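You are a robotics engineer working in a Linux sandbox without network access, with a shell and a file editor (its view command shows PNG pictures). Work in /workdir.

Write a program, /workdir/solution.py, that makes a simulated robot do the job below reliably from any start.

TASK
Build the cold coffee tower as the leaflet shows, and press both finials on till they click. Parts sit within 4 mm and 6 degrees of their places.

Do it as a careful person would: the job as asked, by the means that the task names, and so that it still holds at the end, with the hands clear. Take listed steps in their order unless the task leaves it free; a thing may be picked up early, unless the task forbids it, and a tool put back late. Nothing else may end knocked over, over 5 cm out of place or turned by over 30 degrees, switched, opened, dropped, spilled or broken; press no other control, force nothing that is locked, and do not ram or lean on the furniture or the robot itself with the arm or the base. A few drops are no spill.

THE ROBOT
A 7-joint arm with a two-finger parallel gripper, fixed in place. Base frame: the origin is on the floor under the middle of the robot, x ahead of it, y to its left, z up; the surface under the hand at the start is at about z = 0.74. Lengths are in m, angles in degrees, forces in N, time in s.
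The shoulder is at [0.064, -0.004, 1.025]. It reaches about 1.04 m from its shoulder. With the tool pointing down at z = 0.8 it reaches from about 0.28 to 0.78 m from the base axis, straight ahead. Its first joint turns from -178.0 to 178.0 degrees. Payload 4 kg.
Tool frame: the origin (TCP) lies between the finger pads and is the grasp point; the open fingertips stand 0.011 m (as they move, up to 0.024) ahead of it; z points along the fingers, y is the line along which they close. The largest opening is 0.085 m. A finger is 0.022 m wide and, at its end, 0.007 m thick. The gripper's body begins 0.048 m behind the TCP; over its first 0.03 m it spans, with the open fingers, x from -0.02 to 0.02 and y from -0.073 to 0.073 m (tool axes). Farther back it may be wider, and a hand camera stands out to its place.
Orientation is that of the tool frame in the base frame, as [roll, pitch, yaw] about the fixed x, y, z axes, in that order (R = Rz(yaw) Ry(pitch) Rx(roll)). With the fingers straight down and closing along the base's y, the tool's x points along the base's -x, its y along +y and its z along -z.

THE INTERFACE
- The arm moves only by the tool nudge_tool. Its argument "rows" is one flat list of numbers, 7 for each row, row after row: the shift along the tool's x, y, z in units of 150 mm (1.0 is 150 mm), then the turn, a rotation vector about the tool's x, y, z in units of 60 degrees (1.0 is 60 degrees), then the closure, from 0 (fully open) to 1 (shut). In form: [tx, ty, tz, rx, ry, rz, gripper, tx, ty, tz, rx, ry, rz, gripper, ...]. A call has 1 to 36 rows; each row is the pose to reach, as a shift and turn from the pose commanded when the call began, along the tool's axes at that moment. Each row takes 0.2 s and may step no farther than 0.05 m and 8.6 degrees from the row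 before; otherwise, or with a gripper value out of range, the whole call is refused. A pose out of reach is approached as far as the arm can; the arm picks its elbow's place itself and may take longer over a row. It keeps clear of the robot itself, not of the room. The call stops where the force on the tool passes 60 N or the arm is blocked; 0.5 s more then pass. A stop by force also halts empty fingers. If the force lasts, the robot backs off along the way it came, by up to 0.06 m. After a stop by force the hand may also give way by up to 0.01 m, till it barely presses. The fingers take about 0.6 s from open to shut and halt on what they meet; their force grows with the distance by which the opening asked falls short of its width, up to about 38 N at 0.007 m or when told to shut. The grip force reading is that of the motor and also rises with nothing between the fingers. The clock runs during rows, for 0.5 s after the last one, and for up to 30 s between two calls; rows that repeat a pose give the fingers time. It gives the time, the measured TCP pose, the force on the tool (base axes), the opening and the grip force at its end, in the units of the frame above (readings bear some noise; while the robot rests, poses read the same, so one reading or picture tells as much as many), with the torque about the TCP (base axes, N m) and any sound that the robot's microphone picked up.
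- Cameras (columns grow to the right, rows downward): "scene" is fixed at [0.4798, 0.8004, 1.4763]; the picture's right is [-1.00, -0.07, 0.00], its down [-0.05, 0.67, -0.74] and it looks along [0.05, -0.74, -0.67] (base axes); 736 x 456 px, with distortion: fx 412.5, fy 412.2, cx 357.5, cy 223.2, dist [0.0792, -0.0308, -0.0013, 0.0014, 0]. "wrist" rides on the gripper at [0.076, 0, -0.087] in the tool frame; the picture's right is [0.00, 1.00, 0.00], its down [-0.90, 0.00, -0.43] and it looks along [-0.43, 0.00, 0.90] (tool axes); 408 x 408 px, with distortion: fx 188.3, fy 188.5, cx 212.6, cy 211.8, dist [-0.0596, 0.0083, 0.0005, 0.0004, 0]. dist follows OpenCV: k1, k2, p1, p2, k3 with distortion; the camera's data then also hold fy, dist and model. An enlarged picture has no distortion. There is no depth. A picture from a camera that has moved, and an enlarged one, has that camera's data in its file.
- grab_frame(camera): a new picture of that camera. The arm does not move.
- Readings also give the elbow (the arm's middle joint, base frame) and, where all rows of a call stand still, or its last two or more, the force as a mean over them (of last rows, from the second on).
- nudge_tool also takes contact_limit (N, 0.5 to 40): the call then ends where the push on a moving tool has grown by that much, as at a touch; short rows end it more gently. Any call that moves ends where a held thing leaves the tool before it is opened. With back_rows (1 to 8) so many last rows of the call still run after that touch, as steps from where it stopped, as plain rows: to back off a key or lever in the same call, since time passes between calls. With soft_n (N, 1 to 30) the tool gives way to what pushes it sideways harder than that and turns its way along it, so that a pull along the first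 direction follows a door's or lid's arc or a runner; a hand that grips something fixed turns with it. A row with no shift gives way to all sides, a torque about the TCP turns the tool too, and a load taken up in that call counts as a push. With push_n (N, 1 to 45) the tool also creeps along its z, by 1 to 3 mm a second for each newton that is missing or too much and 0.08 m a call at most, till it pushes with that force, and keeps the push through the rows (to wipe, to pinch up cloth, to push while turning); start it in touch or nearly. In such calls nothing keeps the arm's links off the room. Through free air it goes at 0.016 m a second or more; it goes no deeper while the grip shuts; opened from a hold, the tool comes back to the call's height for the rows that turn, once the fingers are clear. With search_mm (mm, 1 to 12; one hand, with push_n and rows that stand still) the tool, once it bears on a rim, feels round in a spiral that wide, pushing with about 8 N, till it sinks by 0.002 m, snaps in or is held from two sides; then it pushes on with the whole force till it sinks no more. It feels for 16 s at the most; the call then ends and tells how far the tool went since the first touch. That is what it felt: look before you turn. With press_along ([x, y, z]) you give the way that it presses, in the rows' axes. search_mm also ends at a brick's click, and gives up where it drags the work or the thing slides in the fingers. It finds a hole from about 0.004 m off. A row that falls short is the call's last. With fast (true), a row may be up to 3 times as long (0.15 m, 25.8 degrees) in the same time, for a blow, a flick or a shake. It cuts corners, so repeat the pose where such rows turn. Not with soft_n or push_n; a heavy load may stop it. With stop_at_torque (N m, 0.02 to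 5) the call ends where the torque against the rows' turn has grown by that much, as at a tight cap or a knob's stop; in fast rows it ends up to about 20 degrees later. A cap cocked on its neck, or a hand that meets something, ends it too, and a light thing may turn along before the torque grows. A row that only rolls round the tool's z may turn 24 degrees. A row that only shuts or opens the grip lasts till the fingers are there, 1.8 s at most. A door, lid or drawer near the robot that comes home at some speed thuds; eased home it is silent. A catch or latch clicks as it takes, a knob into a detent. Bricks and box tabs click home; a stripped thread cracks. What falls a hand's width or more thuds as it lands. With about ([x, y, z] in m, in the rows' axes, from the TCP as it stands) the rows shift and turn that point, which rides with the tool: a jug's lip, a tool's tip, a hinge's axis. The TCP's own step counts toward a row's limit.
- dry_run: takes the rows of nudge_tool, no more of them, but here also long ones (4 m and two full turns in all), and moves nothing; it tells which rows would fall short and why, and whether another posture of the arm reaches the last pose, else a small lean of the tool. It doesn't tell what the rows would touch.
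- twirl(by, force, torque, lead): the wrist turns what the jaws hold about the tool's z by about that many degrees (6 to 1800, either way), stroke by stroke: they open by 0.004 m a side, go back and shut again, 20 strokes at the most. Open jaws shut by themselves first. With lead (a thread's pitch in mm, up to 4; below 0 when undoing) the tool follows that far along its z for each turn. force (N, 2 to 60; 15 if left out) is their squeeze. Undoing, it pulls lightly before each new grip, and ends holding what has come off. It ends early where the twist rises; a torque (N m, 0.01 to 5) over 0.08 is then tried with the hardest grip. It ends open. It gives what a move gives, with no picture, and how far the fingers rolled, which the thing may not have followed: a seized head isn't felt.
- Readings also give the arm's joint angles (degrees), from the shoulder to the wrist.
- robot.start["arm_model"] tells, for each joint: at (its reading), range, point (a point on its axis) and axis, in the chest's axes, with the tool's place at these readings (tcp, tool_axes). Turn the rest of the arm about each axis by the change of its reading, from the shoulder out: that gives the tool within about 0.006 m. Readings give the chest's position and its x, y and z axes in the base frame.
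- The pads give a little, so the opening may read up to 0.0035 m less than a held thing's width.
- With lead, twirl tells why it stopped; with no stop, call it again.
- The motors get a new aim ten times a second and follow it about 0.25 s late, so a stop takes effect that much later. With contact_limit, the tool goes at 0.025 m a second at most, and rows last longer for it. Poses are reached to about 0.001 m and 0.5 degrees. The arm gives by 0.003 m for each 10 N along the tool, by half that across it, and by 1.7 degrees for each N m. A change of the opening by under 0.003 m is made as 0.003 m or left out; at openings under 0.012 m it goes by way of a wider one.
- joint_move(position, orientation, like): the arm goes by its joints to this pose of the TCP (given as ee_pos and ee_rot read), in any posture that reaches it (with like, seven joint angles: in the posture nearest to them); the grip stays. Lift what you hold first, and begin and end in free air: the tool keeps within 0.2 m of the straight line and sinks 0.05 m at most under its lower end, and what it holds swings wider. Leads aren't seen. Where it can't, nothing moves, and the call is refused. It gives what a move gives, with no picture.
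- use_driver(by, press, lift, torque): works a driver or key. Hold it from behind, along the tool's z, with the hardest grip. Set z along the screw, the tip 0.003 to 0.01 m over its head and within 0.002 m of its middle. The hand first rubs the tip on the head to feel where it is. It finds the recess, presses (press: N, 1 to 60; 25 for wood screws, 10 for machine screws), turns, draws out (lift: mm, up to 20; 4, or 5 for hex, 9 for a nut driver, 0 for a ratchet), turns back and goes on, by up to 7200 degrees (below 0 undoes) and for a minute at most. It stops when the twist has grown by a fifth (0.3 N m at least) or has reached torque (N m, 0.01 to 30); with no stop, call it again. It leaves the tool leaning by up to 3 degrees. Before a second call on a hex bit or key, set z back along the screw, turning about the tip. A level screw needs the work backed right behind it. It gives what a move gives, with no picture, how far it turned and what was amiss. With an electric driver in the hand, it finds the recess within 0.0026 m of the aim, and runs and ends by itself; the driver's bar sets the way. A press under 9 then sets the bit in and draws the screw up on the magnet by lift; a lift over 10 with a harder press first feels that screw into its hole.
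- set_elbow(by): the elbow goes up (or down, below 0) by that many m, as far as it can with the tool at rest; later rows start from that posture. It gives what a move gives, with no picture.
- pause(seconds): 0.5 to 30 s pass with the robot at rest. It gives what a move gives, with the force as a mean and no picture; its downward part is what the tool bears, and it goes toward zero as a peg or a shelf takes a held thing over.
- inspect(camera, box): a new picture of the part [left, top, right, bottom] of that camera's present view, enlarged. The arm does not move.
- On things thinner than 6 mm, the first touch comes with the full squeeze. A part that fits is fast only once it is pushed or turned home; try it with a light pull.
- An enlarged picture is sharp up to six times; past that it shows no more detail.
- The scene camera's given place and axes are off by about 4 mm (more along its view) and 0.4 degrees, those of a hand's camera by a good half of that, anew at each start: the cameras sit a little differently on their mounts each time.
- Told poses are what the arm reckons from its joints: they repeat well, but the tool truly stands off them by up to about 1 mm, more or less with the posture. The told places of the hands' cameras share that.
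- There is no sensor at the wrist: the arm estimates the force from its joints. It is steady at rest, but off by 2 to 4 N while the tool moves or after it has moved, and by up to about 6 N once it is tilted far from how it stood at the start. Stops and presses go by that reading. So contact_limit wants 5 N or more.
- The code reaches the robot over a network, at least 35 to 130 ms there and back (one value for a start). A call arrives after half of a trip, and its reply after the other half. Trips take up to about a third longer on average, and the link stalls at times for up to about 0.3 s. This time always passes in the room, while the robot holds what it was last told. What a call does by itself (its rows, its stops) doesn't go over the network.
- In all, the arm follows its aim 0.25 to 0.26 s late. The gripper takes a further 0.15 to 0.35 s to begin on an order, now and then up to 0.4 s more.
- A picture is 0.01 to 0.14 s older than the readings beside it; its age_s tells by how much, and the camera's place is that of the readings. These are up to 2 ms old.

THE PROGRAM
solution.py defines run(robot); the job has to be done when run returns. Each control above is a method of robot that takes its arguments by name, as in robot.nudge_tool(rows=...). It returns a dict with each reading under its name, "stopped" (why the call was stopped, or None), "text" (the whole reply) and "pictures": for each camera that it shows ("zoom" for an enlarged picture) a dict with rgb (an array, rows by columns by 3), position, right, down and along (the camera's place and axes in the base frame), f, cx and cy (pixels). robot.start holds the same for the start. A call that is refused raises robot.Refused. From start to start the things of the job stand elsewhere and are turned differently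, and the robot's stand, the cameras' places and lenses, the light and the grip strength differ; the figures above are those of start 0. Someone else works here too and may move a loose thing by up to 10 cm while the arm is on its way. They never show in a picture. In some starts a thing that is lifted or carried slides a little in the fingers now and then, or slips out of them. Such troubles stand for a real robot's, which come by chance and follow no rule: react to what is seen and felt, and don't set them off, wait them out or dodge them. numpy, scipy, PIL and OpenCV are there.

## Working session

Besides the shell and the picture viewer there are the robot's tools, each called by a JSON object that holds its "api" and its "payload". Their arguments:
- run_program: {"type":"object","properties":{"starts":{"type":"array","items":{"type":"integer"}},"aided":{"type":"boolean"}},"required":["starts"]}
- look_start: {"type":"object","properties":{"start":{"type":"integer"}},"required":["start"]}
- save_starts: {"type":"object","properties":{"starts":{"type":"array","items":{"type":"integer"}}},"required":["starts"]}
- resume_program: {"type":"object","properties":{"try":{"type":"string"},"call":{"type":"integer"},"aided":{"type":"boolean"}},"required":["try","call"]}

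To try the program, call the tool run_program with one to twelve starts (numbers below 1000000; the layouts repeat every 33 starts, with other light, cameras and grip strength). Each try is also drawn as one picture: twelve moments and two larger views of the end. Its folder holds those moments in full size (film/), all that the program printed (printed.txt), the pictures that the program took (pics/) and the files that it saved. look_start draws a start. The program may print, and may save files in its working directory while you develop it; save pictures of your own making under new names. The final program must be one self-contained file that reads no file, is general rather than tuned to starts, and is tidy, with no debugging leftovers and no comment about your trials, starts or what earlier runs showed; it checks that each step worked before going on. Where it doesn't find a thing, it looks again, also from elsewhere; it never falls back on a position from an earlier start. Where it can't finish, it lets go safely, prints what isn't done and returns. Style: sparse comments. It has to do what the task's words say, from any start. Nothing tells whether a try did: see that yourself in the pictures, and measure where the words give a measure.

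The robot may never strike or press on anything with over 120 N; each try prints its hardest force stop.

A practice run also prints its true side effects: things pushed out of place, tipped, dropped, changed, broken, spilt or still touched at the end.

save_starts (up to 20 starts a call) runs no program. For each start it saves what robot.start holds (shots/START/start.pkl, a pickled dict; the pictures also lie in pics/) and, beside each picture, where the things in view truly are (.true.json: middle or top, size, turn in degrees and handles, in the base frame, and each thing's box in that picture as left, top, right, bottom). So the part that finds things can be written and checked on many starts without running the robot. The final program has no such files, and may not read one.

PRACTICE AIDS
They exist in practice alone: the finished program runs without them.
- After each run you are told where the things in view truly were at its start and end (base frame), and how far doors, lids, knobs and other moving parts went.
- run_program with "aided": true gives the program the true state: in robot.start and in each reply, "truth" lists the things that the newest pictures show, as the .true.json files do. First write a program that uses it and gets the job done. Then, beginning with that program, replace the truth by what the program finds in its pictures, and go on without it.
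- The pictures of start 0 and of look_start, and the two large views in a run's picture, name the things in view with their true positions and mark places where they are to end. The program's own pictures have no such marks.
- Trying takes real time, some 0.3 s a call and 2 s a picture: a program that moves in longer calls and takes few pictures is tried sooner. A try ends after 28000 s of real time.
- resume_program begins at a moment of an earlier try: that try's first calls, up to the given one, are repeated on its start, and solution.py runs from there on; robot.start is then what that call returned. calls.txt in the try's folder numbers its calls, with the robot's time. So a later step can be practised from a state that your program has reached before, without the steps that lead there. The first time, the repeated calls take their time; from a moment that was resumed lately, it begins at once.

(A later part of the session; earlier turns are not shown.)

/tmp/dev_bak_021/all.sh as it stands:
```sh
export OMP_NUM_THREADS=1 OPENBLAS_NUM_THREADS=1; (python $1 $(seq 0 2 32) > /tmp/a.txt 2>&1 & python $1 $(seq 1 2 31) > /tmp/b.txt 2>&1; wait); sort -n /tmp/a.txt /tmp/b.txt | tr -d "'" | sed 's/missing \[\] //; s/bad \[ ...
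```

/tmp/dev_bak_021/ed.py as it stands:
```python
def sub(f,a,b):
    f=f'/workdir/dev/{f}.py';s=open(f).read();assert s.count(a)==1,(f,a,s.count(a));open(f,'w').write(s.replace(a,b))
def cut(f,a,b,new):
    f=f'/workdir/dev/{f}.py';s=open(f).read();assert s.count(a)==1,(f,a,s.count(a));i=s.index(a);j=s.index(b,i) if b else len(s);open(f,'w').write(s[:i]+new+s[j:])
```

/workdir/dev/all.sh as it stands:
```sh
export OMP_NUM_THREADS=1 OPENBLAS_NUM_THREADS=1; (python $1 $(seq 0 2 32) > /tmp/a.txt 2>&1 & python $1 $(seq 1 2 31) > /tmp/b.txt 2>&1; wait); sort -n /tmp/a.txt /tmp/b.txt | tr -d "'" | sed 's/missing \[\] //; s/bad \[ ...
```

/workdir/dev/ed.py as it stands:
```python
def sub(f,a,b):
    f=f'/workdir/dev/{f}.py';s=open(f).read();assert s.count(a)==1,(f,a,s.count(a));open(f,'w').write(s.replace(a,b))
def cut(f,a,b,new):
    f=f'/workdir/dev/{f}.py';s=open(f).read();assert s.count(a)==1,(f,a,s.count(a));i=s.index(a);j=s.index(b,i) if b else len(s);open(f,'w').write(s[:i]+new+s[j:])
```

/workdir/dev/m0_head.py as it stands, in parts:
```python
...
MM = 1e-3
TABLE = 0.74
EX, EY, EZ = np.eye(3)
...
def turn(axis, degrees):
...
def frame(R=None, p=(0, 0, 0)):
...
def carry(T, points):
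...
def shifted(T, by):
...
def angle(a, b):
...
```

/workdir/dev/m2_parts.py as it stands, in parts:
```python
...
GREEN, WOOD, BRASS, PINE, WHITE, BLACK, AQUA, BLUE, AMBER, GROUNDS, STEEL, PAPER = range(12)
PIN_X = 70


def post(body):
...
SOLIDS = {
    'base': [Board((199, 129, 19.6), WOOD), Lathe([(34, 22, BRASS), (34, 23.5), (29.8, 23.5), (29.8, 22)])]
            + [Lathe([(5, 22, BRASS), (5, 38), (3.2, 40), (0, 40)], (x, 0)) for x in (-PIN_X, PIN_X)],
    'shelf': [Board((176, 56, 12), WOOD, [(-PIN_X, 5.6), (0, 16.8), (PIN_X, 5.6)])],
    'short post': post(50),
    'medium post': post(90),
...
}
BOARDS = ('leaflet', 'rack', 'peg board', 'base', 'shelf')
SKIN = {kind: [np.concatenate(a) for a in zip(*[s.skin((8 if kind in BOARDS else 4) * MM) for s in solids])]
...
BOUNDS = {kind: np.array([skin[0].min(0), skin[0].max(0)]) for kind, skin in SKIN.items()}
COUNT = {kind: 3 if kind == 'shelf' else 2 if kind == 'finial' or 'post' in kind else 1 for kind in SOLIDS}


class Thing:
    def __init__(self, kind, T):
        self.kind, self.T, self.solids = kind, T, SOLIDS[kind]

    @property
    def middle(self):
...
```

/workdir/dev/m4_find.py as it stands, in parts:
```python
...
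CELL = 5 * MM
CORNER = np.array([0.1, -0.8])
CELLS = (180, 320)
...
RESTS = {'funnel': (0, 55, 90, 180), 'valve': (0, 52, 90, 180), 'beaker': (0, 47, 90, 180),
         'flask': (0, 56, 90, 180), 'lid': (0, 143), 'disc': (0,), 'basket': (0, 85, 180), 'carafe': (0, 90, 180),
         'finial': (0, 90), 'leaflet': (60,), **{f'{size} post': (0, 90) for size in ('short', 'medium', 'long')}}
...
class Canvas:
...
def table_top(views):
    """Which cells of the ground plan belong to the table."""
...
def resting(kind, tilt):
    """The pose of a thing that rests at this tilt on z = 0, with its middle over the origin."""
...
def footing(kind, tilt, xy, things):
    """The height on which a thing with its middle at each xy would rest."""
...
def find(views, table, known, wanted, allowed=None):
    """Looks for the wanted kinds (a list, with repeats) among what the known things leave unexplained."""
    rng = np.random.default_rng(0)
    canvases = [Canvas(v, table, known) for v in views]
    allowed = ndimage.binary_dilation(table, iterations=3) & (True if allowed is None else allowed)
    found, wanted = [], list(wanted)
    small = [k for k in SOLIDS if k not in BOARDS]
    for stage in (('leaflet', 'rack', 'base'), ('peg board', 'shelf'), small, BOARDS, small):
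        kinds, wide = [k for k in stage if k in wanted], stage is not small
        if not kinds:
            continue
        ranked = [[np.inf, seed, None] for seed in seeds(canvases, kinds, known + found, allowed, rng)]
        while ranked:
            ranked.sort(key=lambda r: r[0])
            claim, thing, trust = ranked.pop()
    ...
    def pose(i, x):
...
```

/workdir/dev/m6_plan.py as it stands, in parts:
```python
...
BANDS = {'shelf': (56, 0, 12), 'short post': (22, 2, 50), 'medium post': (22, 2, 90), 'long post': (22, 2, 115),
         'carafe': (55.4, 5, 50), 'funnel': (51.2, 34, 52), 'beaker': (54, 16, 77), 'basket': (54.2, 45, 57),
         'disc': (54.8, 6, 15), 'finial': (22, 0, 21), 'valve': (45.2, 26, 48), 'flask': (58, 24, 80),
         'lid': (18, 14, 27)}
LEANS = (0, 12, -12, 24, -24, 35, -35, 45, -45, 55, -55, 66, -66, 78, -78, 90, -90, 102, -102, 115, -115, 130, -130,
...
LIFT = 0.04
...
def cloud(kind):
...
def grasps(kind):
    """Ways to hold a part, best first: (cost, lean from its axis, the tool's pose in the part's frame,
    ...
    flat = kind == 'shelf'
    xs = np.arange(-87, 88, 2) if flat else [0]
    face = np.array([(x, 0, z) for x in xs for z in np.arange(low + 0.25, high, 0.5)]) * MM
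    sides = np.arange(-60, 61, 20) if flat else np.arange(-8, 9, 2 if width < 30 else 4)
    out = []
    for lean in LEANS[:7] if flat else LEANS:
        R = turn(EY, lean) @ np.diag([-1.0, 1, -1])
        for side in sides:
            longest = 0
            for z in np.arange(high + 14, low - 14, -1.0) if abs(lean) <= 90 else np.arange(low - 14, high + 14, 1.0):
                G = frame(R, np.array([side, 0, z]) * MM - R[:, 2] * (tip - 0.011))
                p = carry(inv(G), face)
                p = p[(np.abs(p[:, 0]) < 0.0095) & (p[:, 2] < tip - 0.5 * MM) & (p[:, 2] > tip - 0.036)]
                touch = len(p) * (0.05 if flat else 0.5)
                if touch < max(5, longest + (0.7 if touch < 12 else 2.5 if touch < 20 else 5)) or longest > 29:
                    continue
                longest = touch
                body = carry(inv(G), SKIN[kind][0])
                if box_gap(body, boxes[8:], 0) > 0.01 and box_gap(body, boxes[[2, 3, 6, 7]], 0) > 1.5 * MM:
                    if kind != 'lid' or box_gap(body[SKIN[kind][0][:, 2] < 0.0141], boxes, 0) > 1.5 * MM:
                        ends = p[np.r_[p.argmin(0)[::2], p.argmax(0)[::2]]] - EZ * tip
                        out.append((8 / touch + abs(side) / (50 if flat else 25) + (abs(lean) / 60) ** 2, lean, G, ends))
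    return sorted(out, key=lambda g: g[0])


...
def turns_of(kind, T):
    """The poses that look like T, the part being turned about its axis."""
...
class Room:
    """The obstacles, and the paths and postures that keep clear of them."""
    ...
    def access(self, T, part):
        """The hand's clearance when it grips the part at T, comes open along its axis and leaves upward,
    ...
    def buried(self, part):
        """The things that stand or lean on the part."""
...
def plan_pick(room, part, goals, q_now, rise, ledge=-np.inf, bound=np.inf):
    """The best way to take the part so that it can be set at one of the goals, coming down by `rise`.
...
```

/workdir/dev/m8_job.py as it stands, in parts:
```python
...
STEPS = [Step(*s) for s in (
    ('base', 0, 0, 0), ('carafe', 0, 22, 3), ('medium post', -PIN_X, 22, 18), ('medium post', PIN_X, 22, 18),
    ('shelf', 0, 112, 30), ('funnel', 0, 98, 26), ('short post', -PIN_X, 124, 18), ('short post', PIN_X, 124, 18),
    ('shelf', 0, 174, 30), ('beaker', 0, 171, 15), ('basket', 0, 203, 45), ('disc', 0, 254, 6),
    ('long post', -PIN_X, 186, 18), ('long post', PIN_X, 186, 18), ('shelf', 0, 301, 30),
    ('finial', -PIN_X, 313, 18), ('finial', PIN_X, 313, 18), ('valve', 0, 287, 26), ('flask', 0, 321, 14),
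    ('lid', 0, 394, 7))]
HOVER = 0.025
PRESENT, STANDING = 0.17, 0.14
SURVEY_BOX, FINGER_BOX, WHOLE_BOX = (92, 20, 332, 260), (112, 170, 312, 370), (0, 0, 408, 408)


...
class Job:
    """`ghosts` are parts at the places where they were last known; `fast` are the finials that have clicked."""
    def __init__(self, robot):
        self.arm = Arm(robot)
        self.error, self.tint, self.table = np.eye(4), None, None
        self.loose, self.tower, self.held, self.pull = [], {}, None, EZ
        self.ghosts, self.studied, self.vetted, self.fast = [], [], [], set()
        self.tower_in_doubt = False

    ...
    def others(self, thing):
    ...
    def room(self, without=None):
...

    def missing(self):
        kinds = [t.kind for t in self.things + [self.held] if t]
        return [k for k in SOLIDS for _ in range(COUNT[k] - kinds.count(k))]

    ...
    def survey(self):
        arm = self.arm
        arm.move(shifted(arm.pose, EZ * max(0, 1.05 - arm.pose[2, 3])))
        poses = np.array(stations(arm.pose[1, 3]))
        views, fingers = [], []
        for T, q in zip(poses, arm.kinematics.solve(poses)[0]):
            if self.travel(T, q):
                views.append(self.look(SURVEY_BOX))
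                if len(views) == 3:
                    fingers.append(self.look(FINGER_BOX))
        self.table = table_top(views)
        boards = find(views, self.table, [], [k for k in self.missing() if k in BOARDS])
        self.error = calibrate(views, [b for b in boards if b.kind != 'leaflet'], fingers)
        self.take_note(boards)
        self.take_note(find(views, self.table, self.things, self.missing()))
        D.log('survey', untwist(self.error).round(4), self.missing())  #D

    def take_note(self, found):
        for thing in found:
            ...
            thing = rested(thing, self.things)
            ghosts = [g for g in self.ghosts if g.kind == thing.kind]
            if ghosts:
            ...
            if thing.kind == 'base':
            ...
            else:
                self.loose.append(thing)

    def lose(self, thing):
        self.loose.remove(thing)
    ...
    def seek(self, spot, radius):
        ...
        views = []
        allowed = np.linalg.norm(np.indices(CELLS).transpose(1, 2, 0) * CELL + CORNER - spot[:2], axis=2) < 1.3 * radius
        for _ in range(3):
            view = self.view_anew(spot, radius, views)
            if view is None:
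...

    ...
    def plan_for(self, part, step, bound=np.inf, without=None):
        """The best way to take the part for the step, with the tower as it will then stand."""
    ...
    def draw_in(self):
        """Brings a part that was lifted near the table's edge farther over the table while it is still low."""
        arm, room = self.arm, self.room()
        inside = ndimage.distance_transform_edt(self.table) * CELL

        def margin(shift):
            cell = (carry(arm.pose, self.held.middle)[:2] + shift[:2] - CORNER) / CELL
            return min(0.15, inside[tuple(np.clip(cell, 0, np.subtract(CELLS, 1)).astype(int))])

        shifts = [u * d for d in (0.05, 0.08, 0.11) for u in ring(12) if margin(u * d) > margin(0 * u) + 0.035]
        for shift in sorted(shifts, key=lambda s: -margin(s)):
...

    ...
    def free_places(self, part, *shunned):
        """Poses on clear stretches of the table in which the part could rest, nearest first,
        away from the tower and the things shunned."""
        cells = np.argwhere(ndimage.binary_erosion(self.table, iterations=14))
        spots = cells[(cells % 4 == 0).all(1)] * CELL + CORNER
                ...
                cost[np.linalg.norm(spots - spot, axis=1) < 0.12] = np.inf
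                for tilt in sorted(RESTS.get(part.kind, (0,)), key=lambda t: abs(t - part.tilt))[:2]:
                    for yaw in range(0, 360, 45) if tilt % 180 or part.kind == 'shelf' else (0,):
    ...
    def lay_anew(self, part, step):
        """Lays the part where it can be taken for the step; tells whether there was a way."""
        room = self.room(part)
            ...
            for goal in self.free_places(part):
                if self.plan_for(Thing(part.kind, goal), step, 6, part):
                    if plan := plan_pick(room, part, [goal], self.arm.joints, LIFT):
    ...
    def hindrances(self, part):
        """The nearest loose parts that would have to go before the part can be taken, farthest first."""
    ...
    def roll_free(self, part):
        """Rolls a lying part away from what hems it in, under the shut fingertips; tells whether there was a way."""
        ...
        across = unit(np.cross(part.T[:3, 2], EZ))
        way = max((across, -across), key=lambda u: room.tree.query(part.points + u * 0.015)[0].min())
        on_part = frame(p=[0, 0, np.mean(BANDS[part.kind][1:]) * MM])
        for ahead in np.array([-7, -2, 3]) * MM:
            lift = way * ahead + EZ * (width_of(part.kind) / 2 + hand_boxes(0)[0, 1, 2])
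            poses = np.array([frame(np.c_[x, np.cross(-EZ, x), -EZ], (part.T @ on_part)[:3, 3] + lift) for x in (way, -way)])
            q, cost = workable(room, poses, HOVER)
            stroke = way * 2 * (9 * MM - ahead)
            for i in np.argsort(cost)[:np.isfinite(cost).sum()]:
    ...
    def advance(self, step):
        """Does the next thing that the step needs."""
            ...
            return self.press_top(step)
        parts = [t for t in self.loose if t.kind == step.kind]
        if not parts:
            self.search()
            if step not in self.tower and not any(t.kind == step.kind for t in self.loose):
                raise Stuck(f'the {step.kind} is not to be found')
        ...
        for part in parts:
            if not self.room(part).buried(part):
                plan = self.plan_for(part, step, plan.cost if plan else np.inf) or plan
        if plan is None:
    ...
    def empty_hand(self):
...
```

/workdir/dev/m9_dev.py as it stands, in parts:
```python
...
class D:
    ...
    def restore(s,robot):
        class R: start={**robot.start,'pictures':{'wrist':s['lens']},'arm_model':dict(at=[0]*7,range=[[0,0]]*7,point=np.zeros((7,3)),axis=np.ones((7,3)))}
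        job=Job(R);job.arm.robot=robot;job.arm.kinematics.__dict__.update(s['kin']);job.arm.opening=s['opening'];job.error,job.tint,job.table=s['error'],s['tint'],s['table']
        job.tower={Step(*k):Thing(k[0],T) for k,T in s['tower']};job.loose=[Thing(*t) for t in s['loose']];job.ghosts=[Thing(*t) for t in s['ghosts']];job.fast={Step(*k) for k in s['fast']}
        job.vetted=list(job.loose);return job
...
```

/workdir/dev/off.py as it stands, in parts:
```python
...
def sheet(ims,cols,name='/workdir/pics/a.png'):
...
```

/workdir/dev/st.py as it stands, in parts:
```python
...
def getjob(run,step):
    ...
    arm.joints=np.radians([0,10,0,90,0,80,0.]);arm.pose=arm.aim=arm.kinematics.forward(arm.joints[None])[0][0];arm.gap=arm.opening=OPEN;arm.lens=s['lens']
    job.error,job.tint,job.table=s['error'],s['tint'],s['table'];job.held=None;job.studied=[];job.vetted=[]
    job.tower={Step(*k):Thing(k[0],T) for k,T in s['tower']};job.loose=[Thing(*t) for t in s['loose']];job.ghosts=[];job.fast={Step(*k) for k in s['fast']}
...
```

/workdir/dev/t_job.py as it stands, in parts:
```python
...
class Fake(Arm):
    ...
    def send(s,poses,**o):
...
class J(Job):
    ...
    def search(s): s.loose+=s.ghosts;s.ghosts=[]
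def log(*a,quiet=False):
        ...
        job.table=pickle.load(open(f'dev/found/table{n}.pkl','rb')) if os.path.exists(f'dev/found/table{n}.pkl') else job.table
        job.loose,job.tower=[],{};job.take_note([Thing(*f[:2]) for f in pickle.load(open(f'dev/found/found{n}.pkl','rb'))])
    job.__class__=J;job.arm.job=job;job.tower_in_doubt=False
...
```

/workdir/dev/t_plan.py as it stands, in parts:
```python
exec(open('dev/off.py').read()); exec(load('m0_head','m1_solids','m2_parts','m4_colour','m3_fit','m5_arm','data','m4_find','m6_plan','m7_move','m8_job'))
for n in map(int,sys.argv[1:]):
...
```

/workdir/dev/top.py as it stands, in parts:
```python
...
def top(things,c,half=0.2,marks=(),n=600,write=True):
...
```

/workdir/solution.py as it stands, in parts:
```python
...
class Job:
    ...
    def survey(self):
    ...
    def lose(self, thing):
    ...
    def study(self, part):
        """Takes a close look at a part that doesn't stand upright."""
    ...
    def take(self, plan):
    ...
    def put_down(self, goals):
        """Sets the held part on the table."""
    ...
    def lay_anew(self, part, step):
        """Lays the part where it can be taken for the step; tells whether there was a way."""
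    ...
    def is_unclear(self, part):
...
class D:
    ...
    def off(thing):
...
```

View /workdir/pics/a.png

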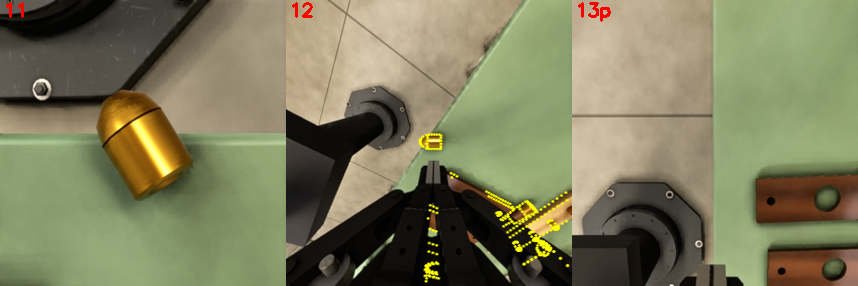

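```bash
cd /workdir/dev; cat > /tmp/e2.py <<'E'
from ed import *
cut('m8_job','''        arm, room = self.arm, self.room()
        inside =''','        shifts = [u * d','''        arm, room = self.arm, self.room()

        def margin(shift):
            return min(0.15, self.margin(carry(arm.pose, self.held.middle) + shift))

''')
sub('m8_job','''    def missing(self):''','''    def margin(self, point):
        """How far the point is from the table's edge."""
        cell = np.clip((point[:2] - CORNER) / CELL, 0, np.subtract(CELLS, 1)).astype(int)
        return self.inside[tuple(cell)]

    def missing(self):''')
sub('m8_job','''        self.table = table_top(views)
''','''        self.table = table_top(views)
        self.inside = ndimage.distance_transform_edt(self.table) * CELL
''')
sub('m8_job','self.error, self.tint, self.table = np.eye(4), None, None','self.error, self.tint, self.table, self.inside = np.eye(4), None, None, None')
sub('m8_job','cells = np.argwhere(ndimage.binary_erosion(self.table, iterations=14))','cells = np.argwhere(self.inside > 0.07)')
cut('m8_job','        way = max((across','            lift = way','''        ways = [u for u in (across, -across) if self.margin(part.middle + u * 0.03) > min(0.03, self.margin(part.middle))]
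        on_part = frame(p=[0, 0, np.mean(BANDS[part.kind][1:]) * MM])
        way = max(ways, key=lambda u: room.tree.query(part.points + u * 0.015)[0].min(), default=None)
        for ahead in np.array([-6, -2, 2]) * MM if ways else ():
''')
sub('m8_job','stroke = way * 2 * (9 * MM - ahead)','stroke = way * 2 * (7 * MM - ahead)')
sub('m9_dev',"s['error'],s['tint'],s['table']\n","s['error'],s['tint'],s['table'];job.inside=ndimage.distance_transform_edt(job.table)*CELL\n")
sub('st',"job.held=None;","job.inside=ndimage.distance_transform_edt(job.table)*CELL;job.held=None;job.pull=EZ;")
sub('t_job',"        job.loose,job.tower=[],{};","        job.inside=ndimage.distance_transform_edt(job.table)*CELL;job.loose,job.tower=[],{};")
E
PYTHONPATH=. python3 /tmp/e2.py; cd ..; ls dev/found | head -5; ls dev/found | wc -l
cat > dev/t_stress.py <<'E'
# offline: a part that has slipped lands near its pick place in a random rest; can the step still be done?  args: seeds
import sys;args=sys.argv[1:];sys.argv=['x']
exec(open('/workdir/dev/t_job.py').read());exec(open('/workdir/dev/top.py').read())
runs=[r.split('/')[-2] for r in sorted(glob.glob('/workdir/runs/02[14-9]_*/log.pkl')+glob.glob('/workdir/runs/018_*/log.pkl'))]
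ALL={**RESTS,'disc':(0,180),'lid':(0,143),'shelf':(0,)}
_rf=Job.roll_free
def rf(s,part):
    before=s.arm.t;ok=_rf(s,part);out.append(f'roll {ok}')
    return ok
def snd(s,poses,**o):
    if o.get('contact_limit')==20: g=s.job.ghosts[-1];g.T=shifted(g.T,(poses[-1]-poses[0])[:3,3]/2)
    Fake.send(s,poses,**o)
class F2(Fake): send=snd
J.roll_free=rf
def case(seed):
    rng=np.random.default_rng(seed)
    while 1:
        run=runs[rng.integers(len(runs))];k=int(rng.integers(1,20))
        try: job=getjob(run,k)
        except KeyError: continue
        step=STEPS[k];parts=[t for t in job.loose if t.kind==step.kind]
        if parts and len(job.tower)==k: break
    part=parts[rng.integers(len(parts))]
    job.loose=[t for t in job.loose if t.kind!=step.kind]+([] if step.kind!='shelf' else [])
    tilt=rng.choice([t for t in ALL[step.kind] if t] or [0]);obst=cKDTree(np.vstack([carry(t.T,cloud(t.kind)) for t in job.things if t.kind!='leaflet']+[t.points for t in job.things]))
    while 1:
        xy=part.middle[:2]+rng.normal(size=2)*0.06
        new=Thing(step.kind,frame(turn(EZ,rng.uniform(0,360)),np.r_[xy,TABLE])@resting(step.kind,tilt))
        if job.margin(new.middle)>.012 and obst.query(new.points)[0].min()>2.2*MM and footing('finial',90,xy[None],job.things)[0]==TABLE: break
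    job.loose.append(new);job.arm=F2(job.arm.kinematics,job.arm.joints,job.arm.lens);job.__class__=J;job.arm.job=job;job.tower_in_doubt=False
    return job,run,k,new,tilt,obst.query(new.points)[0].min()
if __name__=='__main__' and args:
  for seed in range(int(args[0]),int(args[1]),int(args[2]) if len(args)>2 else 1):
    out=[];t0=time.time();job,run,k,new,tilt,gap=case(seed);step=STEPS[k];m=new.middle
    so=sys.stdout;sys.stdout=open('/dev/null','w')
    for n in range(7):
        try:
            job.empty_hand()
            if job.ghosts: job.search()
            job.advance(step)
        except Trouble as e: out.append(str(e))
        if step in job.tower or time.time()-t0>150: break
    sys.stdout=so
    print(seed,'ok  ' if step in job.tower else 'FAIL',run,k,step.kind,tilt,m[:2].round(2),f'gap {gap*1e3:.0f} cpu {time.time()-t0:.0f}','; '.join(dict.fromkeys(out)),flush=True)
E
export OMP_NUM_THREADS=1 OPENBLAS_NUM_THREADS=1; (timeout 560 python3 dev/t_stress.py 0 400 2 > /tmp/s0.txt 2>&1 & timeout 560 python3 dev/t_stress.py 1 400 2 > /tmp/s1.txt 2>&1; wait); cat /tmp/s0.txt /tmp/s1.txt | wc -l; cat /tmp/s0.txt /tmp/s1.txt | grep -v "ok .*cpu [0-9]* *$" | cut -c1-200 | sort -k2,2 -k5,6 | head -70
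```

```text
E0.pkl
E1.pkl
E10.pkl
E11.pkl
E12.pkl
66
147
109 FAIL 021_start35 11 disc 180 [ 0.37 -0.51] gap 60 cpu 46 down valve@11; no way to take the disc
138 FAIL 021_start42 11 disc 180 [ 0.27 -0.25] gap 98 cpu 73 down valve@11
16 FAIL 021_start34 11 disc 180 [ 0.67 -0.38] gap 49 cpu 47 no way to take the disc
45 FAIL 021_start65 11 disc 180 [ 0.44 -0.42] gap 62 cpu 74 down lid@11; down flask@11
52 FAIL 018_start44 11 disc 180 [ 0.7 -0.4] gap 32 cpu 55 no way to take the disc
6 FAIL 018_start51 11 disc 180 [ 0.54 -0.42] gap 46 cpu 52 down valve@11; no way to take the disc
63 FAIL 018_start51 11 disc 180 [ 0.57 -0.37] gap 13 cpu 59 down lid@11; no way to take the disc
89 FAIL 021_start60 11 disc 180 [ 0.34 -0.17] gap 70 cpu 52 no way to take the disc
95 FAIL 018_start51 11 disc 180 [ 0.42 -0.14] gap 48 cpu 60 down lid@11; no way to take the disc
146 FAIL 021_start63 16 finial 90 [0.81 0.28] gap 28 cpu 12 roll False; no way to take the finial
10 FAIL 021_start50 19 lid 143 [ 0.36 -0.22] gap 73 cpu 9 no way to take the lid
106 FAIL 021_start35 19 lid 143 [ 0.35 -0.21] gap 55 cpu 7 no way to take the lid
119 FAIL 018_start51 19 lid 143 [ 0.55 -0.21] gap 27 cpu 7 no way to take the lid
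133 FAIL 021_start34 19 lid 143 [ 0.45 -0.28] gap 123 cpu 7 no way to take the lid
134 FAIL 021_start50 19 lid 143 [ 0.4  -0.15] gap 29 cpu 8 no way to take the lid
158 FAIL 018_start51 19 lid 143 [ 0.56 -0.31] gap 22 cpu 7 no way to take the lid
41 FAIL 021_start42 19 lid 143 [ 0.39 -0.38] gap 91 cpu 8 no way to take the lid
82 FAIL 021_start48 19 lid 143 [ 0.37 -0.2 ] gap 41 cpu 7 no way to take the lid
93 FAIL 021_start65 19 lid 143 [ 0.43 -0.22] gap 5 cpu 7 no way to take the lid
69 FAIL 018_start37 12 long post 90 [0.85 0.21] gap 3 cpu 13 roll False; no way to take the long post
111 FAIL 018_start52 3 medium post 90 [0.6  0.34] gap 3 cpu 26 roll False; no way to take the medium post
44 FAIL 021_start45 3 medium post 90 [0.73 0.36] gap 13 cpu 28 roll False; no way to take the medium post
36 FAIL 018_start49 4 shelf 0 [0.57 0.54] gap 43 cpu 3 no way to take the shelf
1 ok   018_start52 10 basket 180 [ 0.48 -0.3 ] gap 52 cpu 7 down basket@10
26 ok   021_start60 10 basket 180 [ 0.48 -0.42] gap 49 cpu 6 down basket@10
68 ok   018_start52 10 basket 180 [ 0.42 -0.28] gap 100 cpu 7 down basket@10
73 ok   021_start55 10 basket 180 [ 0.49 -0.23] gap 20 cpu 7 down basket@10
74 ok   018_start47 10 basket 180 [ 0.33 -0.29] gap 105 cpu 13 down basket@10
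99 ok   021_start65 10 basket 180 [ 0.38 -0.1 ] gap 31 cpu 6 down basket@10
142 ok   018_start36 1 carafe 180 [ 0.39 -0.23] gap 8 cpu 7 down carafe@1
150 ok   021_start34 1 carafe 180 [ 0.58 -0.19] gap 4 cpu 7 down carafe@1
29 ok   021_start65 1 carafe 180 [ 0.35 -0.46] gap 70 cpu 6 down carafe@1
53 ok   021_start50 1 carafe 180 [0.28 0.02] gap 26 cpu 8 down carafe@1
65 ok   018_start40 1 carafe 180 [ 0.45 -0.32] gap 27 cpu 7 down carafe@1
85 ok   021_start48 1 carafe 180 [ 0.43 -0.19] gap 28 cpu 7 down carafe@1
77 ok   018_start37 15 finial 90 [0.8 0.3] gap 64 cpu 7 down finial@15
101 ok   018_start46 18 flask 180 [ 0.5  -0.42] gap 6 cpu 6 down flask@18
4 ok   021_start48 18 flask 180 [ 0.65 -0.33] gap 35 cpu 7 down flask@18
64 ok   021_start34 18 flask 180 [ 0.33 -0.31] gap 89 cpu 5 down flask@18
79 ok   018_start38 18 flask 180 [ 0.4  -0.51] gap 30 cpu 6 down flask@18
98 ok   018_start47 18 flask 180 [ 0.63 -0.5 ] gap 10 cpu 8 down flask@18
12 ok   021_start41 5 funnel 180 [ 0.39 -0.23] gap 20 cpu 7 down funnel@5
30 ok   018_start38 5 funnel 180 [ 0.74 -0.43] gap 151 cpu 7 down funnel@5
94 ok   018_start37 5 funnel 180 [ 0.4  -0.24] gap 79 cpu 12 down funnel@5
105 ok   018_start44 13 long post 90 [0.73 0.44] gap 45 cpu 6 down long post@13
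121 ok   018_start44 13 long post 90 [0.74 0.36] gap 23 cpu 5 down long post@13
57 ok   018_start37 13 long post 90 [0.72 0.36] gap 24 cpu 6 down long post@13
92 ok   018_start51 12 long post 90 [0.72 0.23] gap 3 cpu 8 down long post@12
112 ok   018_start40 3 medium post 90 [0.68 0.18] gap 7 cpu 33 down long post@3; down medium post@3
113 ok   018_start44 2 medium post 90 [0.81 0.37] gap 60 cpu 6 down medium post@2
127 ok   021_start34 2 medium post 90 [0.72 0.36] gap 50 cpu 19 down medium post@2
108 ok   018_start36 17 valve 180 [ 0.75 -0.63] gap 152 cpu 6 down valve@17
13 ok   021_start63 17 valve 180 [ 0.46 -0.47] gap 39 cpu 6 down valve@17
9 ok   018_start51 17 valve 180 [ 0.41 -0.5 ] gap 180 cpu 6 down valve@17
```

```bash
cd /workdir; export OMP_NUM_THREADS=1 OPENBLAS_NUM_THREADS=1; cat > /tmp/g.py <<'E'
import sys;A=sys.argv[1:];sys.argv=['x']
exec(open('/workdir/dev/t_stress.py').read())
ims=[]
for s in A:
    job,run,k,new,tilt,gap=case(int(s));edge=np.argwhere(job.table&(job.inside<.006))*CELL+CORNER
    ims.append(top(job.things,new.middle,0.2,edge,n=360,write=False));cv2.putText(ims[-1],s,(3,16),0,.6,(0,0,255),2)
sheet(ims,min(3,len(ims)))
E
python3 /tmp/g.py 111 44 36 146 69 112
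```

```text
(no output)
```

View /workdir/pics/a.png

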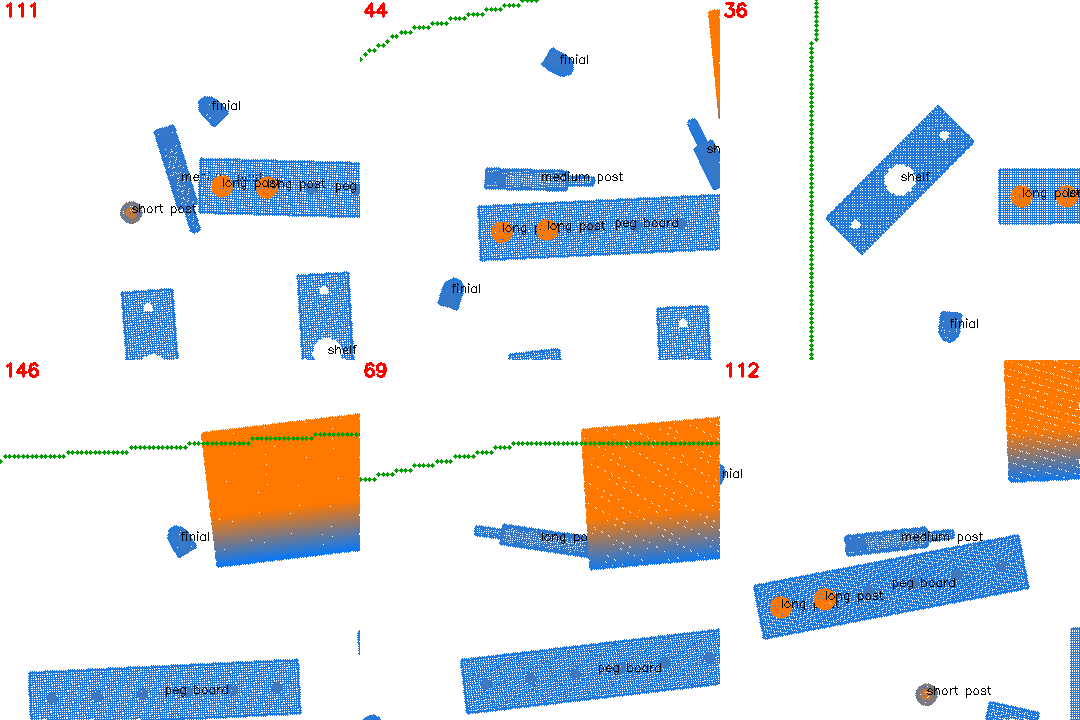

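```bash
cd /workdir; export OMP_NUM_THREADS=1 OPENBLAS_NUM_THREADS=1; cat > /tmp/g.py <<'E'
import sys;A=sys.argv[1:];sys.argv=['x']
exec(open('/workdir/dev/t_stress.py').read())
job,run,k,new,tilt,gap=case(111)
print([(t.kind,t.middle) for t in job.hindrances(new)])
room=Room(job.arm.kinematics,[t for t in job.others(new) if t.kind not in BANDS])
p=plan_pick(room,new,[new.T],job.arm.joints,LIFT);print(p and p.cost)
for t in job.loose:
    if t.kind in BANDS and np.linalg.norm(t.middle-new.middle)<.15 and t is not new:
        goals=list(job.free_places(t,new))[:10];p=plan_pick(job.room(t),t,goals,job.arm.joints,LIFT);print(t.kind,t.middle,len(goals),goals[0][:3,3],p and p.cost,job.room(t).buried(t))
print([(t.kind,t.middle) for t in job.room(new).buried(new)])
E
python3 /tmp/g.py
```

```text
[]
None
long post [0.594 0.248 0.824] 10 [0.44 0.5  0.74] 0.7178952016622883 []
long post [0.595 0.298 0.824] 10 [0.44 0.5  0.74] 0.7045864407840874 []
short post [0.566 0.399 0.78 ] 10 [0.42 0.28 0.74] 0.707307423280817 []
finial [0.68  0.31  0.751] 10 [ 0.42  -0.224  0.751] 4.699021200264945 []
[]
```

```bash
cd /workdir/dev; cat > /tmp/e3.py <<'E'
from ed import *
sub('m6_plan','            longest = 0\n','            longest, last = 0, np.inf\n')
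cut('m6_plan','                if touch < max(5, longest','                body = carry','''                deeper = longest <= 29 and touch >= max(5, longest + (0.7 if touch < 12 else 2.5 if touch < 20 else 5))
                farther = abs(lean) >= 45 and touch >= max(12, longest - 1) and abs(z - last) >= 20
                if not (deeper or farther):
                    continue
                longest, last = touch, z
''')
sub('m6_plan','out.append((8 / touch + abs(side) / (50 if flat else 25) + (abs(lean) / 60) ** 2, lean, G, ends))','''cost = 8 / touch + abs(side) / (50 if flat else 25) + (abs(lean) / 60) ** 2 + 0.4 * (not deeper)
                        out.append((cost, lean, G, ends))''')
E
PYTHONPATH=. python3 /tmp/e3.py; cd ..; export OMP_NUM_THREADS=1 OPENBLAS_NUM_THREADS=1; cat >> /tmp/g.py <<'E'
print({k:len(grasps(k)) for k in BANDS})
E
python3 /tmp/g.py | tail -8 | cut -c1-300; for s in 111 44 69 146; do python3 dev/t_stress.py $s $((s+1)); done
```

```text
[('long post', array([0.595, 0.298, 0.824]))]
4.616513883145186
long post [0.594 0.248 0.824] 10 [0.44 0.5  0.74] 0.7178952016622883 []
long post [0.595 0.298 0.824] 10 [0.44 0.5  0.74] 0.7045864407840874 []
short post [0.566 0.399 0.78 ] 10 [0.42 0.28 0.74] 0.707307423280817 []
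finial [0.68  0.31  0.751] 10 [ 0.42  -0.224  0.751] 4.699021200264945 []
[]
{'shelf': 370, 'short post': 2686, 'medium post': 3049, 'long post': 3207, 'carafe': 1470, 'funnel': 1236, 'beaker': 1555, 'basket': 982, 'disc': 622, 'finial': 2305, 'valve': 1277, 'flask': 1501, 'lid': 432}
111 ok   018_start52 3 medium post 90 [0.6  0.34] gap 3 cpu 10 down medium post@3
44 ok   021_start45 3 medium post 90 [0.73 0.36] gap 13 cpu 15 down long post@3; the arm fell short; down medium post@3
69 ok   018_start37 12 long post 90 [0.85 0.21] gap 3 cpu 8 down long post@12
146 FAIL 021_start63 16 finial 90 [0.81 0.28] gap 28 cpu 13 roll False; no way to take the finial
```

```bash
cd /workdir; bash dev/all.sh dev/t_job.py | cut -c1-170
```

```text
Still running in the background as job /tmp/bash_jobs.1000/332ff2151994 (pid 7233).
```

```bash
cat /tmp/bash_jobs.1000/332ff2151994/stdout
```

```text
0 cpu 43 sim 507 jm 41 arm 0.039 15 
1 cpu 59 sim 541 jm 45 arm 0.033 19 
2 cpu 37 sim 534 jm 43 arm 0.045 18 
3 cpu 36 sim 531 jm 41 arm 0.047 15 
4 cpu 33 sim 511 jm 42 arm 0.033 19 
5 cpu 31 sim 542 jm 43 arm 0.051 17 
6 cpu 47 sim 553 jm 48 arm 0.032 19 down finial@1;  moved early finial
7 cpu 29 sim 530 jm 44 arm 0.049 14 
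8 cpu 40 sim 535 jm 47 arm 0.035 15 
9 cpu 34 sim 545 jm 43 arm 0.039 14 
10 cpu 30 sim 522 jm 43 arm 0.045 15 
11 cpu 41 sim 521 jm 41 arm 0.057 15 
12 cpu 33 sim 565 jm 45 arm 0.038 15 
13 cpu 34 sim 537 jm 43 arm 0.038 19 
14 cpu 27 sim 520 jm 41 arm 0.036 17 
15 cpu 73 sim 526 jm 44 arm 0.047 8 
16 cpu 39 sim 511 jm 42 arm 0.009 16 
17 cpu 27 sim 526 jm 41 arm 0.036 18 
18 cpu 37 sim 510 jm 42 arm 0.037 15 
19 cpu 37 sim 529 jm 43 arm 0.051 19 
20 cpu 41 sim 540 jm 42 arm 0.061 8 
21 cpu 44 sim 539 jm 42 arm 0.043 17 
22 cpu 39 sim 538 jm 41 arm 0.023 16 
23 cpu 35 sim 503 jm 42 arm 0.054 19 
24 cpu 30 sim 525 jm 41 arm 0.035 17 
25 cpu 32 sim 521 jm 43 arm 0.05 19 
26 cpu 35 sim 530 jm 41 arm 0.023 16 
27 cpu 43 sim 543 jm 46 arm 0.038 19 
28 cpu 38 sim 530 jm 45 arm 0.034 19 
29 cpu 40 sim 519 jm 43 arm 0.035 19 
30 cpu 36 sim 530 jm 43 arm 0.077 15 
31 cpu 45 sim 526 jm 45 arm 0.061 14 
32 cpu 36 sim 534 jm 43 arm 0.04 16 
```

```bash
cd /workdir/dev; cat > /tmp/e4.py <<'E'
from ed import *
sub('m2_parts',"BOARDS = (","SOLIDS.update({UPTURNED + kind: SOLIDS[kind] for kind in ('disc', 'lid')})\nBOARDS = (")
sub('m2_parts',"PIN_X = 70\n","PIN_X = 70\nUPTURNED = 'upturned '\n")
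sub('m2_parts',"COUNT = {kind: 3 if kind == 'shelf' else 2 if kind == 'finial' or 'post' in kind else 1 for kind in SOLIDS}",
 "COUNT = {kind: 3 if kind == 'shelf' else 2 if kind == 'finial' or 'post' in kind else 1\n         for kind in SOLIDS if UPTURNED not in kind}")
sub('m2_parts',"        self.kind, self.T, self.solids = kind, T, SOLIDS[kind]\n","        self.kind, self.T, self.solids = kind, T, SOLIDS[kind]\n        self.name = kind.removeprefix(UPTURNED)\n")
sub('m4_find',"'lid': (0, 143), 'disc': (0,),","'lid': (0, 90, 143), 'disc': (0, 90, 180),")
sub('m4_find',"small = [k for k in SOLIDS if","small = [k for k in COUNT if")
sub('m6_plan',"'lid': (18, 14, 27)}","'lid': (18, 14, 27), UPTURNED + 'disc': (54.8, 6, 15), UPTURNED + 'lid': (58, 7, 12)}")
sub('m8_job',"""kinds = [t.kind for t in self.things + [self.held] if t]
        return [k for k in SOLIDS for _ in range(COUNT[k] - kinds.count(k))]""","""names = [t.name for t in self.things + [self.held] if t]
        return [k for k in COUNT for _ in range(COUNT[k] - names.count(k))]""")
sub('m8_job',"ghosts = [g for g in self.ghosts if g.kind == thing.kind]","ghosts = [g for g in self.ghosts if g.name == thing.kind]")
sub('m8_job',"""            else:
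                self.loose.append(thing)
""","""            elif thing.tilt > 110 and UPTURNED + thing.kind in SOLIDS:
                self.loose.append(Thing(UPTURNED + thing.kind, thing.T))
            else:
                self.loose.append(thing)
""")
sub('m8_job',"""        for _ in range(3):
            if np.isfinite(cost.min()):""","""        tilts = sorted(RESTS.get(part.kind, (0,)), key=lambda t: abs(t - part.tilt))[:2]
        for _ in range(3):
            if np.isfinite(cost.min()):""")
sub('m8_job',"for tilt in sorted(RESTS.get(part.kind, (0,)), key=lambda t: abs(t - part.tilt))[:2]:","for tilt in [TOPPLING] if UPTURNED in part.kind else tilts:")
sub('m8_job',"HOVER = 0.025\n","HOVER = 0.025\n# Let go on its edge at this tilt, a disc or lid settles on its foot.\nTOPPLING = 70\n")
sub('m8_job',"if self.plan_for(Thing(part.kind, goal), step, 6, part):","if UPTURNED in part.kind or self.plan_for(Thing(part.kind, goal), step, 6, part):")
sub('m8_job',"parts = [t for t in self.loose if t.kind == step.kind]","parts = [t for t in self.loose if t.name == step.kind]")
sub('m8_job',"not any(t.kind == step.kind for t in self.loose)","not any(t.name == step.kind for t in self.loose)")
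sub('m8_job',"""            if not self.room(part).buried(part):
                plan = self.plan_for""","""            if part.kind == step.kind and not self.room(part).buried(part):
                plan = self.plan_for""")
E
PYTHONPATH=. python3 /tmp/e4.py; cd ..; export OMP_NUM_THREADS=1 OPENBLAS_NUM_THREADS=1
python3 - <<'E'
s=open('/workdir/dev/t_stress.py').read()
s=s.replace("    job.loose.append(new);job.arm","    job.take_note([new]);new=job.loose[-1];job.arm").replace("J.roll_free=rf","""J.roll_free=rf
def stdy(s,p):
    if UPTURNED in p.kind and p.tilt<100: s.loose.remove(p);p=Thing(p.name,frame(p=np.r_[p.middle[:2],TABLE]));s.loose.append(p)
    s.studied.append(p)
J.study=stdy""").replace("ALL={**RESTS,'disc':(0,180),'lid':(0,143),'shelf':(0,)}","ALL={**RESTS,'disc':(0,180),'lid':(0,143),'shelf':(0,)} if len(args)>3 or 1 else 0")
open('/workdir/dev/t_stress.py','w').write(s)
E
(for s in 109 138 16 45 52 6 63 89; do python3 dev/t_stress.py $s $((s+1)); done) & (for s in 10 106 119 133 134 158 41 93; do python3 dev/t_stress.py $s $((s+1)); done); wait
```

```text
10 ok   021_start50 19 lid 143 [ 0.36 -0.22] gap 73 cpu 5 down upturned lid@19
106 ok   021_start35 19 lid 143 [ 0.35 -0.21] gap 55 cpu 6 down upturned lid@19
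109 FAIL 021_start35 11 disc 180 [ 0.37 -0.51] gap 60 cpu 161 down valve@11; no way to take the upturned disc
119 FAIL 018_start51 19 lid 143 [ 0.55 -0.21] gap 27 cpu 160 no way to take the upturned lid
133 ok   021_start34 19 lid 143 [ 0.45 -0.28] gap 123 cpu 6 down upturned lid@19
134 ok   021_start50 19 lid 143 [ 0.4  -0.15] gap 29 cpu 4 down upturned lid@19
158 ok   018_start51 19 lid 143 [ 0.56 -0.31] gap 22 cpu 6 down upturned lid@19
41 ok   021_start42 19 lid 143 [ 0.39 -0.38] gap 91 cpu 3 down upturned lid@19
93 ok   021_start65 19 lid 143 [ 0.43 -0.22] gap 5 cpu 5 down upturned lid@19
138 FAIL 021_start42 11 disc 180 [ 0.27 -0.25] gap 98 cpu 154 down valve@11
16 FAIL 021_start34 11 disc 180 [ 0.67 -0.38] gap 49 cpu 161 no way to take the upturned disc
Still running in the background as job /tmp/bash_jobs.1000/37ff98782b55 (pid 7297).
```

```bash
cd /workdir; kill -- -$(cat /tmp/bash_jobs.1000/37ff98782b55/pid); export OMP_NUM_THREADS=1 OPENBLAS_NUM_THREADS=1; cat > /tmp/g.py <<'E'
import sys;A=sys.argv[1:];sys.argv=['x']
exec(open('/workdir/dev/t_stress.py').read())
for s in A:
    job,run,k,new,tilt,gap=case(int(s));room=job.room(new)
    if 'disc' in new.kind:
      for lean in (180,160,145,130,115):
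        best=max(((room.access(T@G,new)[0],c) for c,l,G,e in grasps(new.kind) if abs(l)==lean for T in turns_of(new.kind,new.T)[::6]),default=None);print(lean,np.round(best,4),end='; ')
    g=next(job.free_places(new));spot=np.r_[Thing(new.kind,g).middle[:2],TABLE]
    for tilt in (70,78,90):
        t0=time.time();p=plan_pick(room,new,[frame(turn(EZ,y),spot)@resting(new.kind,tilt) for y in range(0,360,45)],job.arm.joints,LIFT);print(s,tilt,p and round(p.cost,1),p and round(angle(p.pose[:3,2],-EZ)),f'cpu {time.time()-t0:.0f}',end='; ')
    print()
E
python3 /tmp/g.py 138 109 119
```

```text
180 [ 0.007 10.774]; 160 [0.006 8.726]; 145 [0.006 7.44 ]; 130 [0.001 6.149]; 115 [-0.006  5.288]; 138 70 None None cpu 3; 138 78 None None cpu 3; 138 90 10.1 35 cpu 3; 
180 [ 0.007 10.774]; 160 [0.006 8.726]; 145 [0.006 7.44 ]; 130 [0.001 6.149]; 115 [-0.006  5.288]; 109 70 None None cpu 3; 109 78 None None cpu 3; 109 90 9.9 35 cpu 3; 
119 70 None None cpu 3; 119 78 12.6 18 cpu 3; 119 90 10.4 9 cpu 3; 
```

```bash
cd /workdir/dev; cat > /tmp/e5.py <<'E'
from ed import *
sub('m8_job',"# Let go on its edge at this tilt, a disc or lid settles on its foot.\nTOPPLING = 70\n","")
sub('m8_job',"for tilt in [TOPPLING] if UPTURNED in part.kind else tilts:","for tilt in [88] if UPTURNED in part.kind else tilts:")
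sub('m8_job',"if UPTURNED in part.kind or self.plan_for(Thing(part.kind, goal), step, 6, part):","if UPTURNED in part.kind or self.plan_for(Thing(part.kind, goal), step, 6, part):")
sub('m8_job','''"""Lays the part where it can be taken for the step; tells whether there was a way."""''','''"""Lays the part where it can be taken for the step, an upturned one on its edge; tells whether there was a way."""''')
sub('t_stress',"p=Thing(p.name,frame(p=np.r_[p.middle[:2],TABLE]))","p=Thing(p.name,p.T)")
E
PYTHONPATH=. python3 /tmp/e5.py; cd ..; export OMP_NUM_THREADS=1 OPENBLAS_NUM_THREADS=1; (for s in 109 138 16 45 52 6; do timeout 100 python3 dev/t_stress.py $s $((s+1)); done) & (for s in 10 106 119 133 134 63; do timeout 100 python3 dev/t_stress.py $s $((s+1)); done); wait
```

```text
10 ok   021_start50 19 lid 143 [ 0.36 -0.22] gap 73 cpu 4 down upturned lid@19
109 ok   021_start35 11 disc 180 [ 0.37 -0.51] gap 60 cpu 6 down upturned disc@11
106 ok   021_start35 19 lid 143 [ 0.35 -0.21] gap 55 cpu 4 down upturned lid@19
138 ok   021_start42 11 disc 180 [ 0.27 -0.25] gap 98 cpu 7 down upturned disc@11
119 ok   018_start51 19 lid 143 [ 0.55 -0.21] gap 27 cpu 6 down upturned lid@19
16 ok   021_start34 11 disc 180 [ 0.67 -0.38] gap 49 cpu 6 down upturned disc@11
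133 ok   021_start34 19 lid 143 [ 0.45 -0.28] gap 123 cpu 6 down upturned lid@19
134 ok   021_start50 19 lid 143 [ 0.4  -0.15] gap 29 cpu 4 down upturned lid@19
45 ok   021_start65 11 disc 180 [ 0.44 -0.42] gap 62 cpu 7 down upturned disc@11
63 ok   018_start51 11 disc 180 [ 0.57 -0.37] gap 13 cpu 5 down upturned disc@11
52 ok   018_start44 11 disc 180 [ 0.7 -0.4] gap 32 cpu 8 down upturned disc@11
6 ok   018_start51 11 disc 180 [ 0.54 -0.42] gap 46 cpu 4 down upturned disc@11
```

```bash
cd /workdir; python3 dev/build.py; cat >> solution.py <<'E'
def build(self):
    self.survey()
    for name,step in (('disc',STEPS[11]),('lid',STEPS[19])):
        flipped=False
        for n in range(9):
          try:
            self.empty_hand()
            if self.ghosts or name in self.missing(): self.search()
            part=[t for t in self.loose if t.name==name][0]
            if self.is_unclear(part): self.study(part);continue
            D.log('STATE',part.kind,round(part.tilt),D.off(part))
            if part.tilt>110:
                flipped=True;D.log('LAY',self.lay_anew(part,step));continue
            if flipped and part.tilt<10: break
            if not flipped: part.kind=UPTURNED+name
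            spot=np.r_[Thing(name,next(self.free_places(part))).middle[:2],TABLE]
            goals=[frame(turn(EZ,y),spot)@resting(name,0 if flipped else 88 if part.tilt<10 else 140) for y in range(0,360,45)]
            plan=self.plan_for(part,step) if flipped else plan_pick(self.room(part),part,goals,self.arm.joints,LIFT)
            self.take(plan);self.put_down(goals)
            if self.loose[-1].tilt>110: self.lose(self.loose[-1])
          except Trouble as e: D.log('TROUBLE',e)
Job.build=build
E
```

```text
2096 lines
```

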